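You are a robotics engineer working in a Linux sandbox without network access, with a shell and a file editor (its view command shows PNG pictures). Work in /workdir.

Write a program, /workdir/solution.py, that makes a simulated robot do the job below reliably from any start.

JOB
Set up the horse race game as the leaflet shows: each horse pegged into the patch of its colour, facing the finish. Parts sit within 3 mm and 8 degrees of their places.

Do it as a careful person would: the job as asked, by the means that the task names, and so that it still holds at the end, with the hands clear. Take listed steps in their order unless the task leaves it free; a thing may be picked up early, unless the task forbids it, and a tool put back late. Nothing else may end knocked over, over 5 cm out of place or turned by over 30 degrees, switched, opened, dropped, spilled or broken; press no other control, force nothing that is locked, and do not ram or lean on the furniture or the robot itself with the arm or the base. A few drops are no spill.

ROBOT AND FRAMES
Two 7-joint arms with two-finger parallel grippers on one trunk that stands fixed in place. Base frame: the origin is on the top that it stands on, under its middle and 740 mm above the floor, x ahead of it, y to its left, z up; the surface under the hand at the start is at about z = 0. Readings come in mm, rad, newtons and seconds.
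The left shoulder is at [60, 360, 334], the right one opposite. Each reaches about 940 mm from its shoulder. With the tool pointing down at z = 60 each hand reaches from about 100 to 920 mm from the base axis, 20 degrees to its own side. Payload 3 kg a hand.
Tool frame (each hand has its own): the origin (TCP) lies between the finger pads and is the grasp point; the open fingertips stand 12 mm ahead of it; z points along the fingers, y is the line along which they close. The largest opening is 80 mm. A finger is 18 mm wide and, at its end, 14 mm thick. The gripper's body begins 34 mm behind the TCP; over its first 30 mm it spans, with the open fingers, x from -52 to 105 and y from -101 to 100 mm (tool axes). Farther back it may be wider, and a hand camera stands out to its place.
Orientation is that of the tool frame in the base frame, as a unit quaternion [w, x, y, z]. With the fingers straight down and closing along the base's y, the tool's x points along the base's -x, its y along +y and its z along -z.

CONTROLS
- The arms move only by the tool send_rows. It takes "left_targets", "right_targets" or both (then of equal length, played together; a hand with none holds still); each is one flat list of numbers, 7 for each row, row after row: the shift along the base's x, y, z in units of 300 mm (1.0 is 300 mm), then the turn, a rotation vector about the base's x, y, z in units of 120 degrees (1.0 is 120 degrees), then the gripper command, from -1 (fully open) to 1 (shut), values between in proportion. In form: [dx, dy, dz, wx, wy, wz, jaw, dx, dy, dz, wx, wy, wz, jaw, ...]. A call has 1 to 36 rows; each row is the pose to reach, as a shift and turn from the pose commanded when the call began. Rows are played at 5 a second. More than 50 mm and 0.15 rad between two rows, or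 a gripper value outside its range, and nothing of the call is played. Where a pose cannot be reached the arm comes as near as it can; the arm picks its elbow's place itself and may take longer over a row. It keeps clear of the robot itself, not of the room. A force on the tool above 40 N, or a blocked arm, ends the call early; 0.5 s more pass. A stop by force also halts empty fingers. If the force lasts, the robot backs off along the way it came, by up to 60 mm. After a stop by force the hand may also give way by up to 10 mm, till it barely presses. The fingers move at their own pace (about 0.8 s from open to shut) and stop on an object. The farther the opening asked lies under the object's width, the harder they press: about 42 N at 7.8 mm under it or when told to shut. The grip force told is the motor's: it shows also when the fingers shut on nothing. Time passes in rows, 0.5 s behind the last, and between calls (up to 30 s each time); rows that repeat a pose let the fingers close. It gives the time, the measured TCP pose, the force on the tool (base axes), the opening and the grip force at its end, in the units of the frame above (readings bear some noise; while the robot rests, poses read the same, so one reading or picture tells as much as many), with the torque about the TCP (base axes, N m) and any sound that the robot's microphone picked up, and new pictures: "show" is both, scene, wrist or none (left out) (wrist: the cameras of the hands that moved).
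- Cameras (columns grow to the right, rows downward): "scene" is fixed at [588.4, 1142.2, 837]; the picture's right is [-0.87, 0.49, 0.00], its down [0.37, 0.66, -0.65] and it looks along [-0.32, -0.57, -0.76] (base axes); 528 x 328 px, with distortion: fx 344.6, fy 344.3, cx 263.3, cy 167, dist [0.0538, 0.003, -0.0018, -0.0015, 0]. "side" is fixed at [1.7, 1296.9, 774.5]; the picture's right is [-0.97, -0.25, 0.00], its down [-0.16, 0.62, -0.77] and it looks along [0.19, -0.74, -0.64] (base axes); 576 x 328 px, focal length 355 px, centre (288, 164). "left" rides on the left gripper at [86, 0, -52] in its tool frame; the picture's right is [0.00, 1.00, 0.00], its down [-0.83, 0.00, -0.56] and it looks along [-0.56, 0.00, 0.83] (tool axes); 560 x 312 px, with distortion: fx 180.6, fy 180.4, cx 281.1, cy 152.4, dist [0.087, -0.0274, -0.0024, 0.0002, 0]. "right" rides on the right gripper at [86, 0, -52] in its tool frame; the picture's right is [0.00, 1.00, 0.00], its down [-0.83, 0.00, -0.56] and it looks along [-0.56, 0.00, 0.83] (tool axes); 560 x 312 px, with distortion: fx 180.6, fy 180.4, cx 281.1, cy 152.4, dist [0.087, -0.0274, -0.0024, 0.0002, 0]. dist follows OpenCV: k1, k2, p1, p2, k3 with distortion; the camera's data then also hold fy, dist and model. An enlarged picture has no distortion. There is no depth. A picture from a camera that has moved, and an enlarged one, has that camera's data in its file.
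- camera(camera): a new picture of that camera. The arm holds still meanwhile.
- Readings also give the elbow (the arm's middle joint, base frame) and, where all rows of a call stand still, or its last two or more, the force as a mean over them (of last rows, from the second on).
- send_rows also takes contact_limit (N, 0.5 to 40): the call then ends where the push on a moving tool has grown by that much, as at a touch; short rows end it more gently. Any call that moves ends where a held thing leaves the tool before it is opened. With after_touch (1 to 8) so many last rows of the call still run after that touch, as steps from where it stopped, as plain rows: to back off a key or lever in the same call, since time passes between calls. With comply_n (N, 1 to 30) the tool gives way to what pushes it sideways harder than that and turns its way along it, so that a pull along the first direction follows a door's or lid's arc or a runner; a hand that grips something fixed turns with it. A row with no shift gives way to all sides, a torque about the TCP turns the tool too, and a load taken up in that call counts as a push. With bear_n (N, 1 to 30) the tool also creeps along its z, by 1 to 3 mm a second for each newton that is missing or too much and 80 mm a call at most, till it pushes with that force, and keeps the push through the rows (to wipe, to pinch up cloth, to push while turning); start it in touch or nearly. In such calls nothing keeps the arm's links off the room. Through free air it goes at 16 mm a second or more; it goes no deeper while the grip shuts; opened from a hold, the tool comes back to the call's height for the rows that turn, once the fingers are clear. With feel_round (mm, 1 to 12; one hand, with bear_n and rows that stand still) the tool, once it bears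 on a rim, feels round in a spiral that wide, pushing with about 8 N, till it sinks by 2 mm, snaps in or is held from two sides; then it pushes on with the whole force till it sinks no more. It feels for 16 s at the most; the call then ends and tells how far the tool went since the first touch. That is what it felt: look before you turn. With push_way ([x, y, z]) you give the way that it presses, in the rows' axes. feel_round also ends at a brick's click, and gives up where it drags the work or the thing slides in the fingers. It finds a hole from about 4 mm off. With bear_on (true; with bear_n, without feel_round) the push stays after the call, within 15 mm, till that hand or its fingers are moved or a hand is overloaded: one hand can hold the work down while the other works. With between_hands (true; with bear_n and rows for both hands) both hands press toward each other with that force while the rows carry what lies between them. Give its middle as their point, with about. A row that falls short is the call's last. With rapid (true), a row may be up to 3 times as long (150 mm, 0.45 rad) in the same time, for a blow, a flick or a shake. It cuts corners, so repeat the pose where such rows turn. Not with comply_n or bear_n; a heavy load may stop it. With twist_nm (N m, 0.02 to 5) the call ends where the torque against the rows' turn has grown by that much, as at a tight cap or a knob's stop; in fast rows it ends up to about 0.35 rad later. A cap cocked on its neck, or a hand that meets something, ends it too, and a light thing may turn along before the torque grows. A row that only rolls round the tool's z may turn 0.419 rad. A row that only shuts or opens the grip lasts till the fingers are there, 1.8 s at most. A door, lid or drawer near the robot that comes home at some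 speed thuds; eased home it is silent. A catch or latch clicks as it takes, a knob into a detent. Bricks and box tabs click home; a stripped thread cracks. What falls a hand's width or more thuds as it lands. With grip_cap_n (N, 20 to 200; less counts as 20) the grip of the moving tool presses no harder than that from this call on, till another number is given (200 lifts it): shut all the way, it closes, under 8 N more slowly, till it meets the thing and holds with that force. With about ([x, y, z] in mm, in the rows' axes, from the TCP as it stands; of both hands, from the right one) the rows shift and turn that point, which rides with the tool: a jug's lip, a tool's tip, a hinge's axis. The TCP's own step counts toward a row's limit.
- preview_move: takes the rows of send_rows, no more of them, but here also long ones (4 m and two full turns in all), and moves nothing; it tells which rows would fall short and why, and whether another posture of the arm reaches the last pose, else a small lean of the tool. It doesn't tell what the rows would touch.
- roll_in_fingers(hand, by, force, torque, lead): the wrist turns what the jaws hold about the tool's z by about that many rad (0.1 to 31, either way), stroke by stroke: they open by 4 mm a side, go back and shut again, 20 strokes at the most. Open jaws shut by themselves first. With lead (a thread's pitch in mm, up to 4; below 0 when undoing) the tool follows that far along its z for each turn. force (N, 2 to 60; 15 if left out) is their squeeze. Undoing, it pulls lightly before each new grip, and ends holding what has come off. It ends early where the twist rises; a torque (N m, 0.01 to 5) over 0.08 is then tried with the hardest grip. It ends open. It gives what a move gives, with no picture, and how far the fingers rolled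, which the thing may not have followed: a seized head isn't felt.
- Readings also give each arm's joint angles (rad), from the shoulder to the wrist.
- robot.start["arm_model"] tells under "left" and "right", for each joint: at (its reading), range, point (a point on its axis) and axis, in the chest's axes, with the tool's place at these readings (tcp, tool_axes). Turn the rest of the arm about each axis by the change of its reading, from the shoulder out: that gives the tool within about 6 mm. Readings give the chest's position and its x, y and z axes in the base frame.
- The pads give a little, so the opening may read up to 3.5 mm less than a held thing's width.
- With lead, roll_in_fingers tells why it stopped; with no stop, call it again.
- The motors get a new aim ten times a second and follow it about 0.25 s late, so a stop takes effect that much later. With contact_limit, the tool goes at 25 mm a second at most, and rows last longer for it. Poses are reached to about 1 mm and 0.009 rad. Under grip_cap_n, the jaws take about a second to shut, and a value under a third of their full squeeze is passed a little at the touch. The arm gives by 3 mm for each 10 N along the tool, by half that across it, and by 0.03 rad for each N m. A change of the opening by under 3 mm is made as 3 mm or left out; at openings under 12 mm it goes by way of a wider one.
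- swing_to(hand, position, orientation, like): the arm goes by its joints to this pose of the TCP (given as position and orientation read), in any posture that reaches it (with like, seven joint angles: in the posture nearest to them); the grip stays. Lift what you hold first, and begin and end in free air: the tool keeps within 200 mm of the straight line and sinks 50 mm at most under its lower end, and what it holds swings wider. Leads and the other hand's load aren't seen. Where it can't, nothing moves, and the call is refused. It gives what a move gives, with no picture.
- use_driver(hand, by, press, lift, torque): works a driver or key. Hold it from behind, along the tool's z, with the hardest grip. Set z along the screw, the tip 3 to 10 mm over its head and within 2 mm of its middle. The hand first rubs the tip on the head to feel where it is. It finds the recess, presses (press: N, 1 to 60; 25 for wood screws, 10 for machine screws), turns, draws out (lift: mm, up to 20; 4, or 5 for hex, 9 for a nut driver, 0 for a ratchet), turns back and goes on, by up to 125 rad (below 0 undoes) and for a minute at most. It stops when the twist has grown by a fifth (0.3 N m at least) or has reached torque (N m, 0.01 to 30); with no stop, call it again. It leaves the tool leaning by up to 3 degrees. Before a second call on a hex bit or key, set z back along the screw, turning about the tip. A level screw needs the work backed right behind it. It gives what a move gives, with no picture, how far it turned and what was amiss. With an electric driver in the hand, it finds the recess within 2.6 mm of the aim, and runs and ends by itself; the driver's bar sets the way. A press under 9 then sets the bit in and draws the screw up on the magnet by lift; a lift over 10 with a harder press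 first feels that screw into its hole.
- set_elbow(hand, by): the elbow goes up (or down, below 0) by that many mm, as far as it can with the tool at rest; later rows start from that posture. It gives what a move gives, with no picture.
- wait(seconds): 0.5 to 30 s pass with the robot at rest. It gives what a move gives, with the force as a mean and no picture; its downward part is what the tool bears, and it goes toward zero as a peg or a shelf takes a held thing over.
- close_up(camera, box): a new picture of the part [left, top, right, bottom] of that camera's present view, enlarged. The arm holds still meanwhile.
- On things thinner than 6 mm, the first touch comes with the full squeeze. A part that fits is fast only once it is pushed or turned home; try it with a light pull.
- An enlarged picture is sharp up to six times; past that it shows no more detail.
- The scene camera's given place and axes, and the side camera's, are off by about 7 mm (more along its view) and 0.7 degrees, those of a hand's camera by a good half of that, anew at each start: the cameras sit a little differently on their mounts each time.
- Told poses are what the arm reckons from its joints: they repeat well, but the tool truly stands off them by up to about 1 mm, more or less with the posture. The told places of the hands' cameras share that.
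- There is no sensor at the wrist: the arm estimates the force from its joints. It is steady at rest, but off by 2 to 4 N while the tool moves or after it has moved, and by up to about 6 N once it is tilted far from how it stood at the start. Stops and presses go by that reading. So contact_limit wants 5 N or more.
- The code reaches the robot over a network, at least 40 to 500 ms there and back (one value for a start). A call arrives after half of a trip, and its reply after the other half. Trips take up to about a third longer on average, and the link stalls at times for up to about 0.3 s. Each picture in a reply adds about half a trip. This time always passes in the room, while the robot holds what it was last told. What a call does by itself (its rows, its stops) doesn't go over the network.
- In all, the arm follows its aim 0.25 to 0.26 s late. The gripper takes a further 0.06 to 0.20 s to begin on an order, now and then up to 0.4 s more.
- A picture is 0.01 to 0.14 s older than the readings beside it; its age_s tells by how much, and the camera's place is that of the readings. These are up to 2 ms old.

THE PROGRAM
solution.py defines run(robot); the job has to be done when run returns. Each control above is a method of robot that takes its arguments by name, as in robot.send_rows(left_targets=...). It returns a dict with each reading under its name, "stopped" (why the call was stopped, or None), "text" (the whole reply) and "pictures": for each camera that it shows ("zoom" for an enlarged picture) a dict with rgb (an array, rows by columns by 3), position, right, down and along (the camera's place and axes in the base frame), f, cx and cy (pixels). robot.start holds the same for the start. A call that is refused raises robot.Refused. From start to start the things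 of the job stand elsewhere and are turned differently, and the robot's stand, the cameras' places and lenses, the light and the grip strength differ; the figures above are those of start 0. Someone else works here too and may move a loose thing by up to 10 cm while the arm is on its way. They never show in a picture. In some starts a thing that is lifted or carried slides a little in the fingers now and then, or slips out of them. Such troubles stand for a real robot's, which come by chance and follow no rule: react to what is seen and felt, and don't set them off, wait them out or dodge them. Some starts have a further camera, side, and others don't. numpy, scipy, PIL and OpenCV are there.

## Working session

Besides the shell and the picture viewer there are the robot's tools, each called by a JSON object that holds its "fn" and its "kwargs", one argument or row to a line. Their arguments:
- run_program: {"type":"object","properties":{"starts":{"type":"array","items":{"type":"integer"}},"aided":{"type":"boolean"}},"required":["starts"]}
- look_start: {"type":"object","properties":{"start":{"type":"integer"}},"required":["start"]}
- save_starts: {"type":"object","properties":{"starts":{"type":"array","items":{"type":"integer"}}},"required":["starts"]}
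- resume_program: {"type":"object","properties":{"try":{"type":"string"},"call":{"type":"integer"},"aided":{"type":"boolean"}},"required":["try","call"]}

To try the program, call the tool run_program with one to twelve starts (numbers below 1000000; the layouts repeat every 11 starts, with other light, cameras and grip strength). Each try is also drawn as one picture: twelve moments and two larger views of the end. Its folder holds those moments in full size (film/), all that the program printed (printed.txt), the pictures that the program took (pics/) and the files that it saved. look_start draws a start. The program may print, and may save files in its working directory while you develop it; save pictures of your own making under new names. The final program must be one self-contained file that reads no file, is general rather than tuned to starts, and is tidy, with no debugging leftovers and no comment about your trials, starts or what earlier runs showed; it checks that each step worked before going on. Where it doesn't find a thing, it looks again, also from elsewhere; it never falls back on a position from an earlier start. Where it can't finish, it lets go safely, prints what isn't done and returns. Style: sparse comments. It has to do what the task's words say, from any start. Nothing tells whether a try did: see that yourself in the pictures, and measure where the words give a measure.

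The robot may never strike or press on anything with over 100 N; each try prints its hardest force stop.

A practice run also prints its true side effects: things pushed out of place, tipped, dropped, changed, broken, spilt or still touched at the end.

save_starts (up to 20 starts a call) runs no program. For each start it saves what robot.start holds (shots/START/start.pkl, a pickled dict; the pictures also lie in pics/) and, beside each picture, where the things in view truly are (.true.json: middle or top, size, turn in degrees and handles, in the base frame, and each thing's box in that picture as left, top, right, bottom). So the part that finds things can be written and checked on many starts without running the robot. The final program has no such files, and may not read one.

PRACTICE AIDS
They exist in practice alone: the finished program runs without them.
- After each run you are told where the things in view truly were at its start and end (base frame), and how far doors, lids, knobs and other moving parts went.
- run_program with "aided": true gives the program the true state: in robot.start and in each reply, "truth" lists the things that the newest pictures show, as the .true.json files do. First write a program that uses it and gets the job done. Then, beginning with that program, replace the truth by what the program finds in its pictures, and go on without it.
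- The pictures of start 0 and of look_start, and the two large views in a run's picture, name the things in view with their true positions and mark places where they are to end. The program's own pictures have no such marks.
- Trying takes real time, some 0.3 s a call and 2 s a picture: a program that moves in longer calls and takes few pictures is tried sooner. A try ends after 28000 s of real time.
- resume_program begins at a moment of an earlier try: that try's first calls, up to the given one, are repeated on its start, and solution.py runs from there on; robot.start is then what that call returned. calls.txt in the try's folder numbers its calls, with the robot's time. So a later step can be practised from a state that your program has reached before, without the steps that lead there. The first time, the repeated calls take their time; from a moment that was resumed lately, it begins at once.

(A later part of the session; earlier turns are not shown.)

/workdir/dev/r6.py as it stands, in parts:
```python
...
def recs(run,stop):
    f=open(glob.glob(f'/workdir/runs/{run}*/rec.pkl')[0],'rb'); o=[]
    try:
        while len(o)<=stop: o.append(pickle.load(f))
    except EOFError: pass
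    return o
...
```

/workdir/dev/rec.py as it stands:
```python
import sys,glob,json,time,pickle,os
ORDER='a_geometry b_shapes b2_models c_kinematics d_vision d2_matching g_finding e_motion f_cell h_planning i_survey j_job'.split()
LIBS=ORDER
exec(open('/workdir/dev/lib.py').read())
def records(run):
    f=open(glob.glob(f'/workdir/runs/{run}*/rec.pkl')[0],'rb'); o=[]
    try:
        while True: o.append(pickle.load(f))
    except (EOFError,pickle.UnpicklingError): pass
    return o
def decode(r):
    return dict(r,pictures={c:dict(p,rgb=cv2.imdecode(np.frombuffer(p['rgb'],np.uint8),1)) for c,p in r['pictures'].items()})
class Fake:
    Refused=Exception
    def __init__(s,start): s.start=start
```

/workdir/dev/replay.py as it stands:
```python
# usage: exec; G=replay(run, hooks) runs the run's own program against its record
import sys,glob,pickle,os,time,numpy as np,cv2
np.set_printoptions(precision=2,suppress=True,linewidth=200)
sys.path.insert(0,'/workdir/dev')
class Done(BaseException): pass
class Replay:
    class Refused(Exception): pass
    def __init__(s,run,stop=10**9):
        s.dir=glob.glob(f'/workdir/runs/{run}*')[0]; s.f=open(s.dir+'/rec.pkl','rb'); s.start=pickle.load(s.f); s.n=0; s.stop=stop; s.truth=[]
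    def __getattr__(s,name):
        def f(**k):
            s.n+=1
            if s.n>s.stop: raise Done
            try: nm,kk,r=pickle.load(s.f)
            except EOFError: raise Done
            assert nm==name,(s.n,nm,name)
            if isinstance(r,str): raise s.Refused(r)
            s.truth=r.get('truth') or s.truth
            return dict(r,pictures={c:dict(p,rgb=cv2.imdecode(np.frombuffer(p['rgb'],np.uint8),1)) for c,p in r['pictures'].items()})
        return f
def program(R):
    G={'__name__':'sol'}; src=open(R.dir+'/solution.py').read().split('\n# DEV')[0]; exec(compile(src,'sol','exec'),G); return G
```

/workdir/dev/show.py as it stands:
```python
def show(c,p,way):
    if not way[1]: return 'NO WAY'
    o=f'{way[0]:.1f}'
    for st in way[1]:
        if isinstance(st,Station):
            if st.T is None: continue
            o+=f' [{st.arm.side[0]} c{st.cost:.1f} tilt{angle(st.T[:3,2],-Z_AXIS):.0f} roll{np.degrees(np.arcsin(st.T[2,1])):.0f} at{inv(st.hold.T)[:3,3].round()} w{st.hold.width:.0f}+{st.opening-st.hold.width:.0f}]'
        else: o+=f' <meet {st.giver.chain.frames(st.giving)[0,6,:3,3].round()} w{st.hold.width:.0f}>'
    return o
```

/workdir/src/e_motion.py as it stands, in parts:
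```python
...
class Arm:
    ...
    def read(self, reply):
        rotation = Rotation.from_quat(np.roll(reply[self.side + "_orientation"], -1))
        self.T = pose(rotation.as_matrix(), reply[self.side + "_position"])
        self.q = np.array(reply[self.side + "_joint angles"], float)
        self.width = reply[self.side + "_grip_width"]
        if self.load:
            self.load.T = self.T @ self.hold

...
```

```bash
cd /workdir; cat dev/r4.py dev/r5.py dev/r6.py; ls runs dev dev/cache; python3 dev/r5.py 2>&1 | cut -c1-220 | head -90
```

```text
# table of swings: replay and note gaps
exec(open('/workdir/dev/replay.py').read())
RUN,stop=sys.argv[1],int(sys.argv[2])
R=Replay(RUN,stop); G=program(R); globals().update({k:v for k,v in G.items() if k[0]!='_'})
out=[]; call=Cell.call
def gap(a,q,solids,pts):
    fr=a.chain.frames(q); b=a.chain.balls(fr)
    return min(clearance(solids,apply(fr[:,6],pts),150).min(),(clearance(solids,b[:,UPPER_ARM+1:],220)-BALLS[UPPER_ARM+1:,4]).min())
def c2(c,control,**k):
    if control!='swing_to': return call(c,control,**k)
    a=c.arms[k['hand']=='right']; q0=a.q.copy(); q=np.array(k['like']); P=hand_points(a.width,False)
    things=c.floors()+c.leaflet.solids()+[s for p in c.parts if not c.holder(p) for s in p.solids()]+[TABLE]
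    path=np.linspace(q0,q,12)
    row=dict(n=R.n+1,side=a.side,q0=q0,q=q,qo=a.other.q.copy(),load=a.load and a.load.name,width=a.width,wo=a.other.width,T=a.chain.frames(q)[0,6],T0=a.T.copy(),
      g=np.array([[gap(a,x,S,P) for x in(q0[None],q[None],path)] for S in(things,STAND,a.other.body())]),board=c.board.T)
    out.append(row)
    try: r=call(c,control,**k); row['ok']=True; row['q1']=a.q.copy(); return r
    except R.Refused: row['ok']=False; raise
Cell.call=c2
import io,contextlib
try:
    with contextlib.redirect_stdout(io.StringIO()): G['run'](R)
except Done: pass
pickle.dump(out,open(f'/workdir/dev/cache/sw_{RUN}.pkl','wb')); print(RUN,len(out),R.n)
import pickle,glob,numpy as np
np.set_printoptions(precision=1,suppress=True,linewidth=200)
D=[dict(r,run=f[-10:-4]) for f in sorted(glob.glob('/workdir/dev/cache/sw_*.pkl')) for r in pickle.load(open(f,'rb'))]
ok=[r for r in D if r['ok']]; print(len(D),len(ok))
g=np.array([r['g'].ravel() for r in ok]); print('ok minima',g.min(0),'\n5%',np.percentile(g,5,axis=0))
dev=np.array([np.abs(r['q1']-r['q']).max() for r in ok]); print('posture dev',np.percentile(dev,[50,75,90,95,99,100]).round(3).tolist())
for r,d in zip(ok,dev):
    if d>.25: print('DEV',r['run'],r['n'],r['side'][0],r['q'],r['q1'])
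seen=[]
for r in D:
    if not r['ok'] and not any(np.abs(r['q']-s).max()<.05 for s in seen):
        seen.append(r['q']); 
        if len(seen)<75: print(r['run'],r['n'],r['side'][0],(r['load'] or '-')[:3],r['T'][:3,3].round(),r['g'][0].round(),r['g'][1].round(),r['g'][2].round(),r['q0'],r['q'])
print(len(seen))
exec(open('/workdir/dev/rec.py').read())
np.set_printoptions(precision=1,suppress=True,linewidth=250)
def recs(run,stop):
    f=open(glob.glob(f'/workdir/runs/{run}*/rec.pkl')[0],'rb'); o=[]
    try:
        while len(o)<=stop: o.append(pickle.load(f))
    except EOFError: pass
    return o
if len(sys.argv)>3:
  a,b=int(sys.argv[2]),int(sys.argv[3]); R=recs(sys.argv[1],b)
  for n in range(a,b+1):
    name,k,r=R[n]; sd=k.get('hand') or ('left' if 'left_targets' in k else 'right')
    if name=='close_up': continue
    if name=='swing_to': s=f"swing {sd[0]} {np.array(k['position']).round()} {np.array(k['like'])} "+('REF' if isinstance(r,str) else f"-> {np.array(r[sd+'_joint angles'])} {r['stopped'] or ''}")
    elif name=='preview_move': s=f"prev {len(k[sd+'_targets'])//7} "+r['text'].replace('\n',' ').replace('left hand would fall short: ','').replace('right hand would fall short: ','')[:int(sys.argv[4]) if len(sys.argv)>4 else 260]
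    else: s=f"rows {sd[0]} {len(k[sd+'_targets'])//7} -> {np.array(r[sd+'_position']).round()} {np.array(r[sd+'_joint angles'])} {r['stopped'] or ''}"
    print(n,s.replace('. ',' ').replace('  ',' '))
dev:
O.pkl
base.py
boardfit.py
both.sh
c1.py
c2.py
cache
data.py
e1.py
e2.py
e3.py
e4.py
e5.py
e6.py
e7.py
e8.py
e9.py
g.png
g1.png
g1.py
g2.png
g2.py
g3.png
grid.py
kin.py
l1.py
lib.py
listtruth.py
m010.pkl
m1.py
m2.py
m3.py
m_left.png
m_scene.png
mk.sh
mont.py
p1.py
p2.py
p3.py
p4.py
probe.py
r1.py
r2.py
r3.py
r4.py
r5.py
r6.py
rec.py
replay.py
show.py
t1.py
t2.py
t3.py
t4.py
t5.py
t_kin.py
util.py
v1.py
v2.py
world.py
wrap.py

dev/cache:
G.pkl
S.pkl
cal0.pkl
cal1.pkl
cal10.pkl
cal11.pkl
cal19.pkl
cal2.pkl
cal3.pkl
cal30.pkl
cal4.pkl
cal5.pkl
cal6.pkl
cal7.pkl
cal8.pkl
cal9.pkl
gauge015.pkl
sw_015_start3.pkl
sw_017_start0.pkl
sw_017_start8.pkl

runs:
002_start1
003_start2
004_start2
005_start2
006_start2
007_start10
008_start10
009_start10
010_start0
011_start0
011_start8
012_start1
012_start19
012_start2
012_start5
012_start7
013_start10
014_start10
014_start11
014_start3
014_start30
014_start4
014_start6
014_start9
015_start3
016_start3
017_start0
017_start8
765 497
ok minima [ 3.  19.5  3.  12.4 13.3 12.4 18.8 15.  15. ] 
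5% [30.6 31.5 23.1 39.7 40.5 36.2 31.5 31.8 23.1]
posture dev [0.027, 0.053, 0.083, 0.116, 0.226, 0.795]
DEV start3 84 l [ 1.3 -0.  -0.6  2.8 -0.4  0.6 -0.5] [ 0.8 -0.  -0.2  2.8 -0.4  0.6 -0.5]
DEV start3 475 r [-0.5  0.   1.1  2.8 -0.   0.4 -2. ] [ 0.   0.   0.6  2.8  0.   0.4 -2. ]
DEV start3 541 r [-0.2 -0.   0.9  2.6 -0.   0.6 -2.5] [ 0.3 -0.   0.4  2.5 -0.   0.6 -2.5]
DEV start0 126 l [-0.5  0.  -0.2  2.8  0.   0.3 -2.3] [-1.1  0.  -0.   2.8 -0.   0.3 -1.5]
DEV start0 409 r [ 1.   0.7  0.1  1.5  0.1  0.6 -0.6] [ 1.   0.4  0.1  1.7  0.1  0.9 -0.6]
start3 119 l red [406. 712. 238.] [ 73. 150.  73.] [ 34. 150.  34.] [150. 150. 150.] [-0.4  0.2 -0.7  2.8 -2.5 -0.5  0.1] [-0.5 -0.1 -0.3  2.6 -1.2  0.4  0.1]
start3 304 l - [ 314. -271.  105.] [76. 38. 31.] [150. 100. 100.] [150.  76.  76.] [ 0.6  0.2  0.1  1.9 -0.1  1.2 -0.5] [ 1.1  0.8  0.1  1.4 -0.2  1.2 -0.3]
start3 375 l - [  91. -103.   89.] [34. 37. 34.] [150.  28.  28.] [150.  92.  90.] [ 0.7  0.3 -0.1  2.4  0.1  0.5 -0.9] [ 1.4  0.2  0.1  2.5 -0.1  0.4 -3.1]
start3 388 l fen [202. 156. 144.] [90. 79. 63.] [102. 122. 102.] [150. 150. 150.] [ 0.1  0.2  1.1  2.6  1.2 -0.1 -1.5] [-0.6  0.2  1.7  2.7  2.8 -0.5 -0.1]
start3 389 l fen [291.  55. 140.] [90. 64. 64.] [102. 118. 102.] [150. 150. 150.] [ 0.1  0.2  1.1  2.6  1.2 -0.1 -1.5] [-0.2  0.2  1.4  2.6  2.  -0.3 -0.8]
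start3 402 l - [ 134. -206.   89.] [38. 36. 23.] [88. 18. 18.] [150.  23.  23.] [-0.   0.3  1.2  2.7  2.4 -0.4  0.4] [1.2 0.5 0.2 2.1 0.3 0.6 1.2]
start3 411 l - [ 134. -206.   89.] [87. 36. 36.] [80. 19. 19.] [56. 23. 23.] [1.  0.3 0.3 2.2 0.5 0.6 1. ] [ 1.2  0.5  0.2  2.1  0.3  0.6 -2. ]
start3 422 l - [ 134. -206.   89.] [100.  36.  36.] [140.  18.  17.] [101.  23.  23.] [ 1.   0.4  0.2  2.1  0.2  0.7 -1.6] [ 0.8  0.6  0.6  2.1 -0.1  0.6  1.4]
start3 429 l - [ 134. -206.   89.] [64. 36. 36.] [32. 19. 19.] [34. 23. 23.] [0.8 0.5 0.5 2.1 0.  0.7 0.6] [ 0.8  0.6  0.6  2.1 -0.1  0.6 -1.8]
start3 437 l - [ 134. -206.   89.] [57. 36. 31.] [37. 18. 15.] [28. 23. 23.] [1.2 0.4 0.2 2.1 0.2 0.8 0.2] [ 1.8  0.5 -0.4  2.1  0.7  0.8  0.9]
start3 438 l - [ 134. -190.   87.] [57. 34. 34.] [37. 22. 22.] [28. 26. 26.] [1.2 0.4 0.2 2.1 0.2 0.8 0.2] [ 1.5  0.5 -0.1  2.1  0.5  0.8  0.6]
start3 440 l - [ 134. -190.  132.] [57. 79. 57.] [37. 26. 26.] [28. 22. 22.] [1.2 0.4 0.2 2.1 0.2 0.8 0.2] [ 1.5  0.4 -0.1  2.1  0.4  0.9  0.6]
start3 444 l - [ 130. -195.  101.] [80. 47. 47.] [25. 18. 18.] [21. 23. 21.] [1.2 0.4 0.2 2.1 0.3 0.8 0.7] [ 1.5  0.5 -0.1  2.1  0.5  0.8  0.8]
start3 447 l - [ 134. -206.   89.] [78. 36. 33.] [26. 19. 19.] [22. 23. 22.] [1.2 0.4 0.2 2.1 0.3 0.8 0.7] [ 1.8  0.5 -0.4  2.1  0.7  0.8 -2.3]
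start3 450 l - [ 128. -199.  113.] [86. 54. 54.] [71. 64. 64.] [20. 21. 19.] [ 1.4  0.4 -0.1  2.1  0.4  0.9 -0.7] [ 1.6  0.4 -0.2  2.1  0.6  0.8 -1.5]
start3 454 l - [ 130. -199.   93.] [53. 37. 37.] [65. 47. 47.] [23. 25. 23.] [ 1.3  0.4  0.1  2.1  0.4  0.8 -1.4] [ 1.6  0.5 -0.2  2.1  0.5  0.8 -1.8]
start3 458 l - [ 131. -198.   81.] [37. 26. 26.] [47. 35. 35.] [24. 25. 24.] [ 1.3  0.5  0.1  2.1  0.3  0.7 -1.7] [ 1.5  0.5 -0.1  2.1  0.5  0.7 -2. ]
start3 462 l - [ 133. -196.   75.] [28. 20. 20.] [35. 29. 29.] [25. 26. 25.] [ 1.2  0.5  0.2  2.1  0.3  0.7 -1.8] [ 1.5  0.5 -0.1  2.1  0.5  0.7 -2.1]
start0 24 r - [200. 367. 325.] [150. 150. 150.] [131. 103.  94.] [ 51. -74. -74.] [ 0.9  0.7  0.3  1.5 -0.2  1.  -0.4] [ 1.5  0.5 -0.1  1.4 -0.1  1.   0.7]
start0 25 r - [272. 340. 251.] [150. 150. 150.] [131.  94.  94.] [ 51. -28. -28.] [ 0.9  0.7  0.3  1.5 -0.2  1.  -0.4] [ 1.2  0.6  0.1  1.5 -0.2  1.   0.1]
start0 27 r - [272. 340. 361.] [150. 150. 150.] [131. 142. 130.] [ 51. -13. -13.] [ 0.9  0.7  0.3  1.5 -0.2  1.  -0.4] [ 1.2  0.5  0.2  1.3 -0.2  1.2  0.1]
start0 28 r - [309. 326. 275.] [150. 150. 150.] [131. 143. 130.] [51. 12. 12.] [ 0.9  0.7  0.3  1.5 -0.2  1.  -0.4] [ 1.   0.6  0.3  1.4 -0.2  1.1 -0.2]
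start0 30 r - [272. 340. 296.] [150. 150. 150.] [131. 129. 120.] [ 51. -27. -27.] [ 0.9  0.7  0.3  1.5 -0.2  1.  -0.4] [ 1.2  0.6  0.1  1.4 -0.1  1.1  0.1]
start0 148 l yel [402. 391. 197.] [ 62. 122.  57.] [150. 131. 131.] [150. 150. 150.] [-1.6  0.2  0.1  2.6  0.3  0.5 -2.6] [-0.5 -0.3  0.   2.9  1.4  1.   1.4]
start0 164 r yel [475. 366. 272.] [ 60. 117.  60.] [116. 138. 116.] [71. 97. 71.] [ 1.2  0.8 -0.   1.8  0.1 -0.3  0.5] [ 1.2  0.8 -0.2  1.6  0.  -0.1 -3. ]
start0 240 l ora [270. 604. 104.] [52. 44. 22.] [150. 150. 150.] [150. 150. 150.] [-0.5  0.4 -0.2  2.2 -0.2  0.7 -0.7] [-0.4  0.2 -0.2  2.6  2.4 -0.3  1.7]
start0 316 l - [ 70. 131.  89.] [145.  36.  36.] [34. 19. 15.] [150. 150. 150.] [-0.7  1.2  2.   3.  -0.8  1.4 -2.2] [-0.5  0.8  1.6  3.  -1.1  0.9 -2.2]
start0 317 l - [ 63. 124. 140.] [145.  86.  86.] [34. 17. 17.] [150. 150. 150.] [-0.7  1.2  2.   3.  -0.8  1.4 -2.2] [-0.6  1.   1.8  3.  -1.   1.2 -2.2]
start0 324 l - [ 70. 131. 134.] [86. 80. 80.] [17. 26. 17.] [150. 150. 150.] [-0.7  0.8  1.9  3.  -0.8  1.1 -2.3] [-0.7  1.   1.8  3.  -1.   1.2 -2.2]
start0 330 l - [ 70. 128. 158.] [ 80. 100.  80.] [26. 52. 18.] [150. 150. 150.] [-0.8  0.8  2.   3.  -0.8  1.  -2.3] [-0.7  1.1  1.9  3.  -1.   1.3 -0.6]
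start0 331 l - [ 68. 129. 148.] [80. 90. 80.] [26. 19. 18.] [150. 150. 150.] [-0.8  0.8  2.   3.  -0.8  1.  -2.3] [-0.8  0.9  1.9  3.  -0.9  1.1 -1.5]
start0 339 l - [ 70. 131.  89.] [100.  36.  36.] [53. 28. 28.] [150. 150. 150.] [-0.8  0.9  2.   3.  -0.8  1.1 -0.7] [-0.5  0.8  1.6  3.  -1.1  0.9  1. ]
start0 340 l - [ 69. 126. 124.] [100.  66.  66.] [53. 49. 49.] [150. 150. 150.] [-0.8  0.9  2.   3.  -0.8  1.1 -0.7] [-0.7  0.9  1.8  3.  -1.   1.   0.1]
start0 344 l - [ 71. 126. 111.] [66. 56. 56.] [50. 44. 43.] [150. 150. 150.] [-0.8  0.6  2.   3.  -0.7  0.9 -0. ] [-0.7  0.7  1.8  3.  -0.9  0.9  0.5]
start0 348 l - [ 71. 127. 104.] [56. 50. 50.] [43. 37. 37.] [150. 150. 150.] [-0.8  0.6  1.9  3.  -0.8  0.8  0.4] [-0.7  0.7  1.8  3.  -0.9  0.9  0.7]
start0 352 l - [ 71. 127. 100.] [50. 46. 46.] [37. 34. 34.] [150. 150. 150.] [-0.7  0.6  1.9  3.  -0.8  0.7  0.6] [-0.6  0.7  1.7  3.  -0.9  0.8  0.8]
start0 361 l - [ 70. 131. 134.] [49. 80. 49.] [36. 28. 28.] [150. 150. 150.] [-0.7  0.6  1.9  3.  -0.8  0.8  0.6] [-0.7  1.   1.8  3.  -1.   1.2  1. ]
start0 362 l - [ 66. 129. 121.] [49. 67. 49.] [36. 33. 33.] [150. 150. 150.] [-0.7  0.6  1.9  3.  -0.8  0.8  0.6] [-0.7  0.8  1.8  3.  -0.9  1.   0.8]
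start0 372 l - [ 69. 128. 153.] [81. 94. 81.] [28. 69. 28.] [150. 150. 150.] [-0.8  0.8  2.   3.  -0.8  1.   0.8] [-0.8  1.   1.9  3.  -0.9  1.1  0.1]
start0 378 l - [ 70. 129.  99.] [107.  45.  45.] [61. 21. 16.] [150. 150. 150.] [-0.8  1.   2.   3.  -0.9  1.2 -0.7] [-0.6  0.9  1.6  3.  -1.1  1.  -2.2]
start0 379 l - [ 70. 126. 133.] [107.  76.  76.] [61. 17. 17.] [150. 150. 150.] [-0.8  1.   2.   3.  -0.9  1.2 -0.7] [-0.7  1.   1.8  3.  -1.   1.1 -1.4]
start0 383 l - [ 73. 126. 119.] [76. 64. 64.] [17. 17. 17.] [150. 150. 150.] [-0.8  0.8  1.9  3.  -0.8  1.  -1.6] [-0.7  0.9  1.8  3.  -1.   1.  -1.9]
start0 388 l - [ 70. 129. 144.] [76. 90. 76.] [17. 33. 17.] [150. 150. 150.] [-0.8  0.8  1.9  3.  -0.8  1.  -1.6] [-0.7  1.1  1.8  3.  -1.   1.2 -2.2]
start0 389 l - [ 70. 128. 141.] [76. 86. 76.] [17. 20. 17.] [150. 150. 150.] [-0.8  0.8  1.9  3.  -0.8  1.  -1.6] [-0.8  1.   1.8  3.  -0.9  1.1 -1.9]
start0 417 r - [102. 196.  74.] [69. 52. 52.] [39. 16. 16.] [73. 34. 34.] [ 1.4  0.3 -0.   2.4 -0.1  0.5 -2.5] [ 1.4  0.5  0.1  2.2 -0.1  0.5 -2.5]
start0 435 r - [102. 196.  74.] [104.  52.  52.] [45. 16. 16.] [68. 34. 34.] [ 1.4  0.2  0.   2.3 -0.1  0.7 -2.6] [ 1.8  0.5 -0.3  2.2  0.3  0.5 -2.8]
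start0 446 r - [102. 196.  74.] [62. 52. 52.] [40. 16. 16.] [79. 34. 34.] [ 1.2  0.3  0.2  2.3 -0.3  0.5 -2.3] [ 1.2  0.5  0.3  2.2 -0.3  0.5 -2.3]
start0 455 r - [116. 219.  74.] [142.  52.  52.] [55. 13. 13.] [60. 26. 26.] [ 1.   0.1  0.4  2.3 -0.2  0.7 -2.4] [ 1.1  0.5  0.3  2.1 -0.3  0.6 -2.6]
start0 466 r - [116. 219.  74.] [150.  52.  52.] [60. 13. 13.] [28. 26. 21.] [ 1.2 -0.1  0.3  2.3 -0.1  1.  -2.6] [ 2.   0.6 -0.5  2.1  0.5  0.6 -3.2]
start8 23 l - [ 344. -441.  268.] [150. 150. 150.] [150. 145. 145.] [150.  46.  46.] [ 0.7  0.2  0.1  1.7 -0.   1.  -2. ] [ 1.1  0.9  0.2  1.1 -0.1  0.7 -3.3]
start8 30 l - [ 344. -441.  223.] [150. 150. 150.] [150. 143. 143.] [47. 42. 42.] [ 0.9  0.9  0.5  1.1 -0.4  0.7 -3.1] [ 1.1  0.9  0.2  1.2 -0.1  0.6 -3.3]
start8 35 l - [ 325. -401.  196.] [150. 150. 150.] [150. 105. 105.] [101.  39.  39.] [ 1.   1.   0.4  0.9 -0.4  1.1 -1.6] [ 1.2  1.1  0.   0.7  0.   1.3 -0.2]
start8 36 l - [ 349. -403.  198.] [150. 150. 150.] [150. 131. 131.] [101.  60.  60.] [ 1.   1.   0.4  0.9 -0.4  1.1 -1.6] [ 1.1  1.1  0.2  0.8 -0.2  1.2 -0.9]
start8 40 l - [ 335. -397.  180.] [150. 143. 143.] [141. 121. 121.] [61. 52. 52.] [ 0.9  1.1  0.7  0.8 -0.6  1.3 -0.8] [ 1.1  1.1  0.3  0.7 -0.3  1.3 -0.5]
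start8 47 l - [ 332. -402.  210.] [150. 150. 150.] [145. 123. 123.] [57. 41. 41.] [ 1.   1.1  0.5  0.7 -0.5  1.3 -0.8] [ 1.1  1.1  0.3  0.7 -0.2  1.3 -0.5]
start8 50 l - [ 319. -368.  172.] [150. 133. 133.] [150.  98.  98.] [150.  38.  38.] [ 1.2  0.6 -0.1  1.2  0.   0.5 -0.5] [ 1.2  0.8  0.   1.4  0.   0.7 -0.2]
start8 54 l - [ 299. -380.  197.] [134. 150. 134.] [ 98. 112.  98.] [37. 46. 37.] [ 0.9  0.8  0.4  1.4 -0.3  0.7 -0. ] [ 1.2  0.9  0.1  1.1 -0.1  1.2  0.6]
start8 55 l - [ 319. -373.  178.] [134. 139. 134.] [ 98. 111.  98.] [37. 42. 37.] [ 0.9  0.8  0.4  1.4 -0.3  0.7 -0. ] [ 1.   0.8  0.3  1.3 -0.2  0.9  0.3]
start8 59 l - [ 306. -368.  156.] [139. 119. 119.] [111. 106. 103.] [42. 51. 42.] [ 0.7  1.   0.9  1.2 -0.8  1.1  0.5] [ 0.9  1.   0.5  1.1 -0.5  1.1  0.6]
start8 63 l - [ 308. -368.  200.] [118. 150. 118.] [104. 116.  83.] [53. 38. 31.] [ 0.6  1.5  1.5  1.1 -1.5  1.5  0.8] [ 0.7  1.1  1.   1.1 -0.9  1.3  0.7]
start8 64 l - [ 287. -369.  166.] [118. 128. 118.] [104.  83.  83.] [53. 31. 31.] [ 0.6  1.5  1.5  1.1 -1.5  1.5  0.8] [ 0.7  1.3  1.2  1.1 -1.2  1.4  0.7]
start8 70 l - [ 277. -364.  150.] [150. 111. 111.] [117.  80.  79.] [40. 32. 30.] [ 0.7  1.2  1.1  1.1 -1.   1.4  0.7] [ 0.9  1.   0.6  1.1 -0.6  1.3  0.7]
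start8 73 l - [ 366. -436.  164.] [150. 125. 125.] [150. 104. 104.] [150.  41.  41.] [ 0.7  0.6  0.6  0.8 -0.5  1.  -1. ] [ 1.3  1.  -0.   1.  -0.3  0.7 -2.4]
start8 154 l - [ 200. -369.  325.] [150. 150. 150.] [150.  92.  92.] [150. -14. -14.] [ 0.7  0.1  0.1  1.7 -0.   1.3 -0.1] [ 1.4  0.7 -0.   1.1  0.   1.4  0.6]
start8 163 l - [ 200. -369.  325.] [150. 150. 150.] [150. 105. 105.] [133. -59. -59.] [1.1 0.4 0.  1.3 0.  1.4 0.2] [ 1.2  0.5  0.2  1.5 -0.   0.9 -0.2]
start8 165 l - [ 287. -317.  416.] [150. 150. 150.] [150. 147. 147.] [133.  63.  63.] [1.1 0.4 0.  1.3 0.  1.4 0.2] [ 1.2  0.4 -0.   1.3  0.   1.3  0. ]
start8 169 l - [ 225. -351.  351.] [150. 150. 150.] [150. 142. 142.] [ 63. -23. -23.] [ 0.6  0.6  0.9  1.2 -0.5  1.4  0.3] [ 0.9  0.6  0.6  1.4 -0.3  1.2  0. ]
start8 171 l - [ 225. -351.  396.] [150. 150. 150.] [150. 150. 150.] [63.  2.  2.] [ 0.6  0.6  0.9  1.2 -0.5  1.4  0.3] [ 1.   0.5  0.5  1.3 -0.2  1.3  0. ]
start8 173 l - [ 230. -351.  393.] [150. 150. 150.] [150. 150. 150.] [63. -2. -2.] [ 0.6  0.6  0.9  1.2 -0.5  1.4  0.3] [ 1.   0.5  0.5  1.2 -0.3  1.3  0.5]
start8 175 l - [ 200. -369.  370.] [150. 150. 150.] [150. 125. 125.] [ 63. -37. -37.] [ 0.6  0.6  0.9  1.2 -0.5  1.4  0.3] [ 1.3  0.5  0.2  1.3 -0.3  1.1  0.7]
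start8 176 l - [ 235. -348.  373.] [150. 150. 150.] [150. 150. 150.] [63. -1. -1.] [ 0.6  0.6  0.9  1.2 -0.5  1.4  0.3] [ 0.9  0.6  0.6  1.3 -0.4  1.3  0.5]
start8 178 l - [ 230. -351.  458.] [150. 150. 150.] [150. 150. 150.] [63. -1. -1.] [ 0.6  0.6  0.9  1.2 -0.5  1.4  0.3] [ 1.   0.6  0.6  1.  -0.4  1.5  0.5]
start8 180 l - [ 200. -369.  325.] [150. 150. 150.] [150.  92.  92.] [ 63. -56. -56.] [ 0.6  0.6  0.9  1.2 -0.5  1.4  0.3] [ 1.4  0.7  0.   1.1 -0.   1.4 -0.2]
start8 181 l - [ 245. -344.  343.] [150. 150. 150.] [150. 149. 149.] [ 63. -11. -11.] [ 0.6  0.6  0.9  1.2 -0.5  1.4  0.3] [ 1.   0.6  0.5  1.2 -0.2  1.4  0. ]
124
```

```bash
cd /workdir; cat dev/rec.py; cat > dev/r7.py <<'E'
exec(open('/workdir/dev/r6.py').read().split('if len(sys.argv)')[0])
import re,collections
C=collections.Counter(); ex={}
for run in('015_start3','017_start0','017_start8'):
    for name,k,r in recs(run,1500)[1:]:
        if name=='preview_move': t=r['text']
        elif isinstance(r,str): t='REF '+r
        else: continue
        key=re.sub(r'-?\d+(\.\d+)?','N',t); key=re.sub(r'(N, )+N','N..',key)
        for s in re.split(r'(?<=[.;])\s|\n',key): C[s]+=1; ex.setdefault(s,t)
for s,n in C.most_common(40): print(n,s[:300])
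print()
for s,n in C.most_common(12): print(ex[s][:700]);print()
E
python3 dev/r7.py
```

```text
import sys,glob,json,time,pickle,os
ORDER='a_geometry b_shapes b2_models c_kinematics d_vision d2_matching g_finding e_motion f_cell h_planning i_survey j_job'.split()
LIBS=ORDER
exec(open('/workdir/dev/lib.py').read())
def records(run):
    f=open(glob.glob(f'/workdir/runs/{run}*/rec.pkl')[0],'rb'); o=[]
    try:
        while True: o.append(pickle.load(f))
    except (EOFError,pickle.UnpicklingError): pass
    return o
def decode(r):
    return dict(r,pictures={c:dict(p,rgb=cv2.imdecode(np.frombuffer(p['rgb'],np.uint8),1)) for c,p in r['pictures'].items()})
class Fake:
    Refused=Exception
    def __init__(s,start): s.start=start
617 REF it found no way there;
617 nothing moved
211 every row is in reach
107 short by N mm and N rad;
85 no clear posture reaches the last pose from here;
85 it does with the tool turned by [N..] rad about the base axes)
73 (row N: the arm would meet the robot's body;
61 right hand would fall short: row N..
42 left hand would fall short: row N..
30 (row N: the arm would meet the other arm;
13 no clear posture reaches the last pose from here)
9 another posture of the arm reaches the last pose)
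3 left hand would fall short: row N (row N: the arm would meet the robot's body;
1 right hand would fall short: row N (row N: the arm would meet the robot's body;

REF it found no way there; nothing moved

REF it found no way there; nothing moved

every row is in reach

left hand would fall short: row 19, 20, 21, 22, 23, 24 (row 19: the arm would meet the robot's body; short by 5.0 mm and 0.017 rad; no clear posture reaches the last pose from here; it does with the tool turned by [-0.244, 0.0, 0.07] rad about the base axes)

left hand would fall short: row 19, 20, 21, 22, 23, 24 (row 19: the arm would meet the robot's body; short by 5.0 mm and 0.017 rad; no clear posture reaches the last pose from here; it does with the tool turned by [-0.244, 0.0, 0.07] rad about the base axes)

left hand would fall short: row 19, 20, 21, 22, 23, 24 (row 19: the arm would meet the robot's body; short by 5.0 mm and 0.017 rad; no clear posture reaches the last pose from here; it does with the tool turned by [-0.244, 0.0, 0.07] rad about the base axes)

left hand would fall short: row 19, 20, 21, 22, 23, 24 (row 19: the arm would meet the robot's body; short by 5.0 mm and 0.017 rad; no clear posture reaches the last pose from here; it does with the tool turned by [-0.244, 0.0, 0.07] rad about the base axes)

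right hand would fall short: row 14, 15, 16, 17, 18, 19, 20, 21, 22, 23, 24, 25, 26, 27, 28 (row 14: the arm would meet the other arm; short by 5.0 mm and 0.035 rad; no clear posture reaches the last pose from here)

left hand would fall short: row 19, 20, 21, 22, 23, 24 (row 19: the arm would meet the robot's body; short by 5.0 mm and 0.017 rad; no clear posture reaches the last pose from here; it does with the tool turned by [-0.244, 0.0, 0.07] rad about the base axes)

right hand would fall short: row 14, 15, 16, 17, 18, 19, 20, 21, 22, 23, 24, 25, 26, 27, 28 (row 14: the arm would meet the other arm; short by 5.0 mm and 0.035 rad; no clear posture reaches the last pose from here)

right hand would fall short: row 14, 15, 16, 17, 18, 19, 20, 21, 22, 23, 24, 25, 26, 27, 28 (row 14: the arm would meet the other arm; short by 5.0 mm and 0.035 rad; no clear posture reaches the last pose from here)

left hand would fall short: row 20, 21, 22, 23, 24 (row 20: the arm would meet the robot's body; short by 4.0 mm and 0.0 rad; another posture of the arm reaches the last pose)
```

```bash
cd /workdir; ls runs/017_start0 runs/017_start8 runs/017_start0/film start0/pics; cat dev/world.py dev/p1.py dev/both.sh; cat dev/replay.py
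```

```text
runs/017_start0:
calls.txt
film
film.png
log.txt
pics
printed.txt
rec.pkl
solution.py

runs/017_start0/film:
00_0s.png
01_38s.png
02_77s.png
03_148s.png
04_230s.png
05_319s.png
06_441s.png
07_612s.png
08_869s.png
09_1020s.png
10_1194s.png
11_1327s.png

runs/017_start8:
calls.txt
film
film.png
log.txt
pics
printed.txt
rec.pkl
solution.py

start0/pics:
000_left.json
000_left.png
000_right.json
000_right.png
000_scene.json
000_scene.png
000_side.json
000_side.png
exec(open('/workdir/dev/data.py').read())
def world(s):
    d=data(s); c=Cell(Fake(d['start'])); tr=truths(d); get=lambda n:[t for t in tr if n in t['name']]
    b=get('board')[0]; c.board.T=shift(*b['centre'][:2],22)@turn('z',b['yaw'])
    t=get('leaflet')[0]; c.leaflet.T=shift(*t['centre'][:2],0)@turn('z',t['yaw']+90)@shift(-96.5)
    for k,n in zip(c.blocks,('horse block','fence block')): t=get(n)[0]; k.T=shift(*t['centre'][:2],20)@turn('z',t['yaw'])
    G=pickle.load(open('/workdir/dev/cache/G.pkl','rb'))[s]
    for p in c.parts:
        i=[i for i,g in enumerate(G) if p.name in g[0]][0]; T=G.pop(i)[2]; C=apply(T,p.shape.centre)
        T=min((shift(*C[:2])@turn('z',heading(T[:3,0]))@R for R in [shift(z=f-apply(turn('x',tl)@shift(*-p.shape.centre),p.shape.skin)[:,2].min())@turn('x',tl)@shift(*-p.shape.centre) for f in(0,10,22) for tl in list(p.shape.stances)+[-90,-87]]),key=lambda U:np.abs(U-T).sum())
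        p.T=T; p.known=True
    c.board.known=True
    for a in c.arms: a.choose_rest(); a.q=a.rest; a.T=a.chain.frames(a.q)[0,6]
    c.surveyed=True
    return c
exec(open('/workdir/dev/show.py').read())
MORE=('h_planning',)
exec(open('/workdir/dev/world.py').read())
t0=time.time(); print([len(holds_of(s)) for s in GRIP_SPOTS],time.time()-t0)
for s in [int(a) for a in sys.argv[1:]]:
    if s in(0,8,30): continue
    c=world(s); left=list(c.parts); print('start',s,c.board.T[:2,3]); T0=time.time()
    for n,G in SLOTS:
        p=[p for p in left if p.name==n][0]; left.remove(p); t0=time.time(); w=plan(c,p,c.board.T@G)
        if w[0]>9: print('  ',n,apply(p.T,p.shape.centre).round(),show(c,p,w),f'{time.time()-t0:.1f}s',flush=True)
        p.T=c.board.T@G
    print('   time',round(time.time()-T0))
#!/bin/sh
export OMP_NUM_THREADS=1 OPENBLAS_NUM_THREADS=1 OPENCV_FOR_THREADS_NUM=1
(python3 $1 0 1 2 3 4 5 6 > /tmp/a.txt 2>&1 & python3 $1 7 8 9 10 11 19 30 > /tmp/b.txt 2>&1; wait; cat /tmp/a.txt /tmp/b.txt) | sed 's/np.float[0-9]*//g; s/array//g'
# usage: exec; G=replay(run, hooks) runs the run's own program against its record
import sys,glob,pickle,os,time,numpy as np,cv2
np.set_printoptions(precision=2,suppress=True,linewidth=200)
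sys.path.insert(0,'/workdir/dev')
class Done(BaseException): pass
class Replay:
    class Refused(Exception): pass
    def __init__(s,run,stop=10**9):
        s.dir=glob.glob(f'/workdir/runs/{run}*')[0]; s.f=open(s.dir+'/rec.pkl','rb'); s.start=pickle.load(s.f); s.n=0; s.stop=stop; s.truth=[]
    def __getattr__(s,name):
        def f(**k):
            s.n+=1
            if s.n>s.stop: raise Done
            try: nm,kk,r=pickle.load(s.f)
            except EOFError: raise Done
            assert nm==name,(s.n,nm,name)
            if isinstance(r,str): raise s.Refused(r)
            s.truth=r.get('truth') or s.truth
            return dict(r,pictures={c:dict(p,rgb=cv2.imdecode(np.frombuffer(p['rgb'],np.uint8),1)) for c,p in r['pictures'].items()})
        return f
def program(R):
    G={'__name__':'sol'}; src=open(R.dir+'/solution.py').read().split('\n# DEV')[0]; exec(compile(src,'sol','exec'),G); return G
```

View /workdir/start0/pics/000_scene.png

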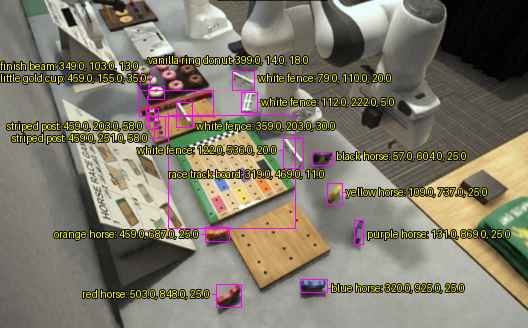

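```bash
cd /workdir; python3 dev/r6.py 017_start8 20 80 400 | cut -c1-420 | head -70
```

```text
21 swing r [ 60 -775 402.] [-1.6 -0.5 0  2.4 0  1.2 -0.8] -> [-1.5 -0.5 -0.1 2.3 -0  1.2 -0.8] 
22 swing l [ 519 -122 386.] [ 0.7 0.2 0.1 1.7 -0  1 -2 ] -> [ 0.7 0.2 0.1 1.7 -0  1 -2 ] 
23 swing l [ 344 -441 268.] [ 1.1 0.9 0.2 1.1 -0.1 0.7 -3.3] REF
24 swing l [ 457 -300 337.] [ 0.9 0.5 0.2 1.4 -0.1 0.8 -2.7] -> [ 0.9 0.5 0.1 1.4 -0.1 0.8 -2.7] 
25 swing l [ 344 -441 268.] [ 1.1 0.9 0.2 1.1 -0.1 0.7 -3.3] REF
26 swing l [ 406 -377 305.] [ 1  0.7 0.2 1.3 -0.1 0.8 -3 ] -> [ 1  0.7 0.2 1.3 -0.1 0.8 -3 ] 
27 swing l [ 344 -441 268.] [ 1.1 0.9 0.2 1.1 -0.1 0.7 -3.3] REF
28 prev 23 every row is in reach
29 rows l 23 -> [ 345 -441 268.] [ 0.9 0.9 0.5 1.1 -0.4 0.7 -3.1] 
30 swing l [ 344 -441 223.] [ 1.1 0.9 0.2 1.2 -0.1 0.6 -3.3] REF
31 prev 28 every row is in reach
32 rows l 28 -> [ 344 -441 223.] [ 0.8 1  0.7 1.1 -0.7 0.7 -3 ] 
34 swing l [ 361 -411 218.] [ 1  1  0.4 0.9 -0.3 1.1 -1.6] -> [ 1  1  0.4 0.9 -0.4 1.1 -1.6] 
35 swing l [ 325 -401 196.] [ 1.2 1.1 0  0.7 0  1.3 -0.2] REF
36 swing l [ 349 -403 198.] [ 1.1 1.1 0.2 0.8 -0.2 1.2 -0.9] REF
37 prev 34 every row is in reach
38 rows l 34 -> [ 350 -403 198.] [ 0.9 1.1 0.7 0.8 -0.6 1.3 -0.8] 
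39 swing l [ 325 -401 196.] [ 1.2 1.1 0  0.7 0  1.3 -0.2] REF
40 swing l [ 335 -397 180.] [ 1.1 1.1 0.3 0.7 -0.3 1.3 -0.5] REF
41 prev 27 row 17, 18, 19, 20, 21, 22, 23, 24, 25, 26, 27 (row 17: the arm would meet the other arm; short by 3.0 mm and 0.052 rad; no clear posture reaches the last pose from here; it does with the tool turned by [-0.436, -0.297, 0.0] rad about the base axes)
42 swing l [ 325 -401 196.] [ 1.2 1.1 0  0.7 0  1.3 -0.2] REF
43 swing l [ 335 -397 180.] [ 1.1 1.1 0.3 0.7 -0.3 1.3 -0.5] REF
44 prev 27 row 17, 18, 19, 20, 21, 22, 23, 24, 25, 26, 27 (row 17: the arm would meet the other arm; short by 3.0 mm and 0.052 rad; no clear posture reaches the last pose from here; it does with the tool turned by [-0.436, -0.297, 0.0] rad about the base axes)
45 swing l [ 349 -403 243.] [ 1  1.1 0.5 0.7 -0.5 1.3 -0.8] -> [ 1  1.1 0.5 0.7 -0.5 1.3 -0.8] 
46 swing l [ 325 -401 196.] [ 1.2 1.1 0  0.7 0  1.3 -0.2] REF
47 swing l [ 332 -402 210.] [ 1.1 1.1 0.3 0.7 -0.2 1.3 -0.5] REF
48 prev 24 row 23, 24 (row 23: the arm would meet the other arm; short by 3.0 mm and 0.035 rad; no clear posture reaches the last pose from here; it does with the tool turned by [-0.436, -0.279, 0.017] rad about the base axes)
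49 swing l [ 458 -391 416.] [ 1.2 0.6 -0.1 1.2 0  0.5 -0.5] -> [ 1.2 0.6 -0.1 1.2 0  0.5 -0.5] 
50 swing l [ 319 -368 172.] [ 1.2 0.8 0  1.4 0  0.7 -0.2] REF
51 prev 24 every row is in reach
52 rows l 24 -> [ 319 -367 172.] [ 0.9 0.8 0.4 1.4 -0.3 0.7 -0 ] 
54 swing l [ 299 -380 197.] [ 1.2 0.9 0.1 1.1 -0.1 1.2 0.6] REF
55 swing l [ 319 -373 178.] [ 1  0.8 0.3 1.3 -0.2 0.9 0.3] REF
56 prev 27 every row is in reach
57 rows l 27 -> [ 319 -374 178.] [ 0.7 1  0.9 1.2 -0.8 1.1 0.5] 
58 swing l [ 299 -380 197.] [ 1.2 0.9 0.1 1.1 -0.1 1.2 0.6] REF
59 swing l [ 306 -368 156.] [ 0.9 1  0.5 1.1 -0.5 1.1 0.6] REF
60 prev 27 every row is in reach
61 rows l 27 -> [ 308 -368 156.] [ 0.6 1.5 1.5 1.1 -1.5 1.5 0.8] 
62 swing l [ 299 -380 197.] [ 1.2 0.9 0.1 1.1 -0.1 1.2 0.6] REF
63 swing l [ 308 -368 200.] [ 0.7 1.1 1  1.1 -0.9 1.3 0.7] REF
64 swing l [ 287 -369 166.] [ 0.7 1.3 1.2 1.1 -1.2 1.4 0.7] REF
65 prev 26 row 2, 3, 4, 5, 6, 7, 8, 9, 10, 11, 12, 13, 14, 15, 16, 17, 18, 19, 20, 21, 22, 23, 24, 25, 26 (row 2: the arm would meet the other arm; short by 3.0 mm and 0.0 rad; no clear posture reaches the last pose from here; it does with the tool turned by [-0.262, 0.052, 0.0] rad about the base axes)
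66 swing l [ 308 -368 265.] [ 0.7 1.1 1.1 1 -1  1.5 0.7] -> [ 0.7 1.1 1.1 1 -0.9 1.4 0.7] 
67 swing l [ 308 -368 200.] [ 0.7 1.1 1  1.1 -0.9 1.3 0.7] REF
68 prev 11 every row is in reach
69 rows l 11 -> [ 308 -368 200.] [ 0.7 1.2 1.1 1.1 -1  1.4 0.7] 
70 swing l [ 277 -364 150.] [ 0.9 1  0.6 1.1 -0.6 1.3 0.7] REF
71 prev 35 row 4, 5, 6, 7, 8, 9, 10, 11, 12, 13, 14, 15, 16, 17, 18, 19, 20, 21, 22, 23, 24, 25, 26, 27, 28, 29, 30, 31, 32, 33, 34, 35 (row 4: the arm would meet the other arm; short by 3.0 mm and 0.0 rad; no clear posture reaches the last pose from here; it does with the tool turned by [-0.175, 0.192, 0.017] rad about the base axes)
72 swing l [ 499 -308 662.] [ 0.7 0.6 0.6 0.8 -0.4 1 -1 ] -> [ 0.7 0.6 0.6 0.8 -0.5 1 -1 ] 
73 swing l [ 366 -436 164.] [ 1.3 1 -0  1 -0.3 0.7 -2.4] REF
74 swing l [ 447 -414 406.] [ 1  0.8 0.3 0.9 -0.4 0.8 -1.7] -> [ 0.9 0.8 0.3 0.9 -0.4 0.8 -1.7] 
75 swing l [ 366 -436 164.] [ 1.3 1 -0  1 -0.3 0.7 -2.4] REF
76 swing l [ 406 -436 279.] [ 1.1 0.9 0.1 1 -0.4 0.8 -2 ] -> [ 1.1 0.9 0.1 1 -0.4 0.8 -2 ] 
77 swing l [ 366 -436 164.] [ 1.3 1 -0  1 -0.3 0.7 -2.4] REF
78 prev 24 every row is in reach
79 rows l 24 -> [ 366 -436 164.] [ 0.9 1.2 0.7 1 -1.1 0.9 -2.1] 
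```

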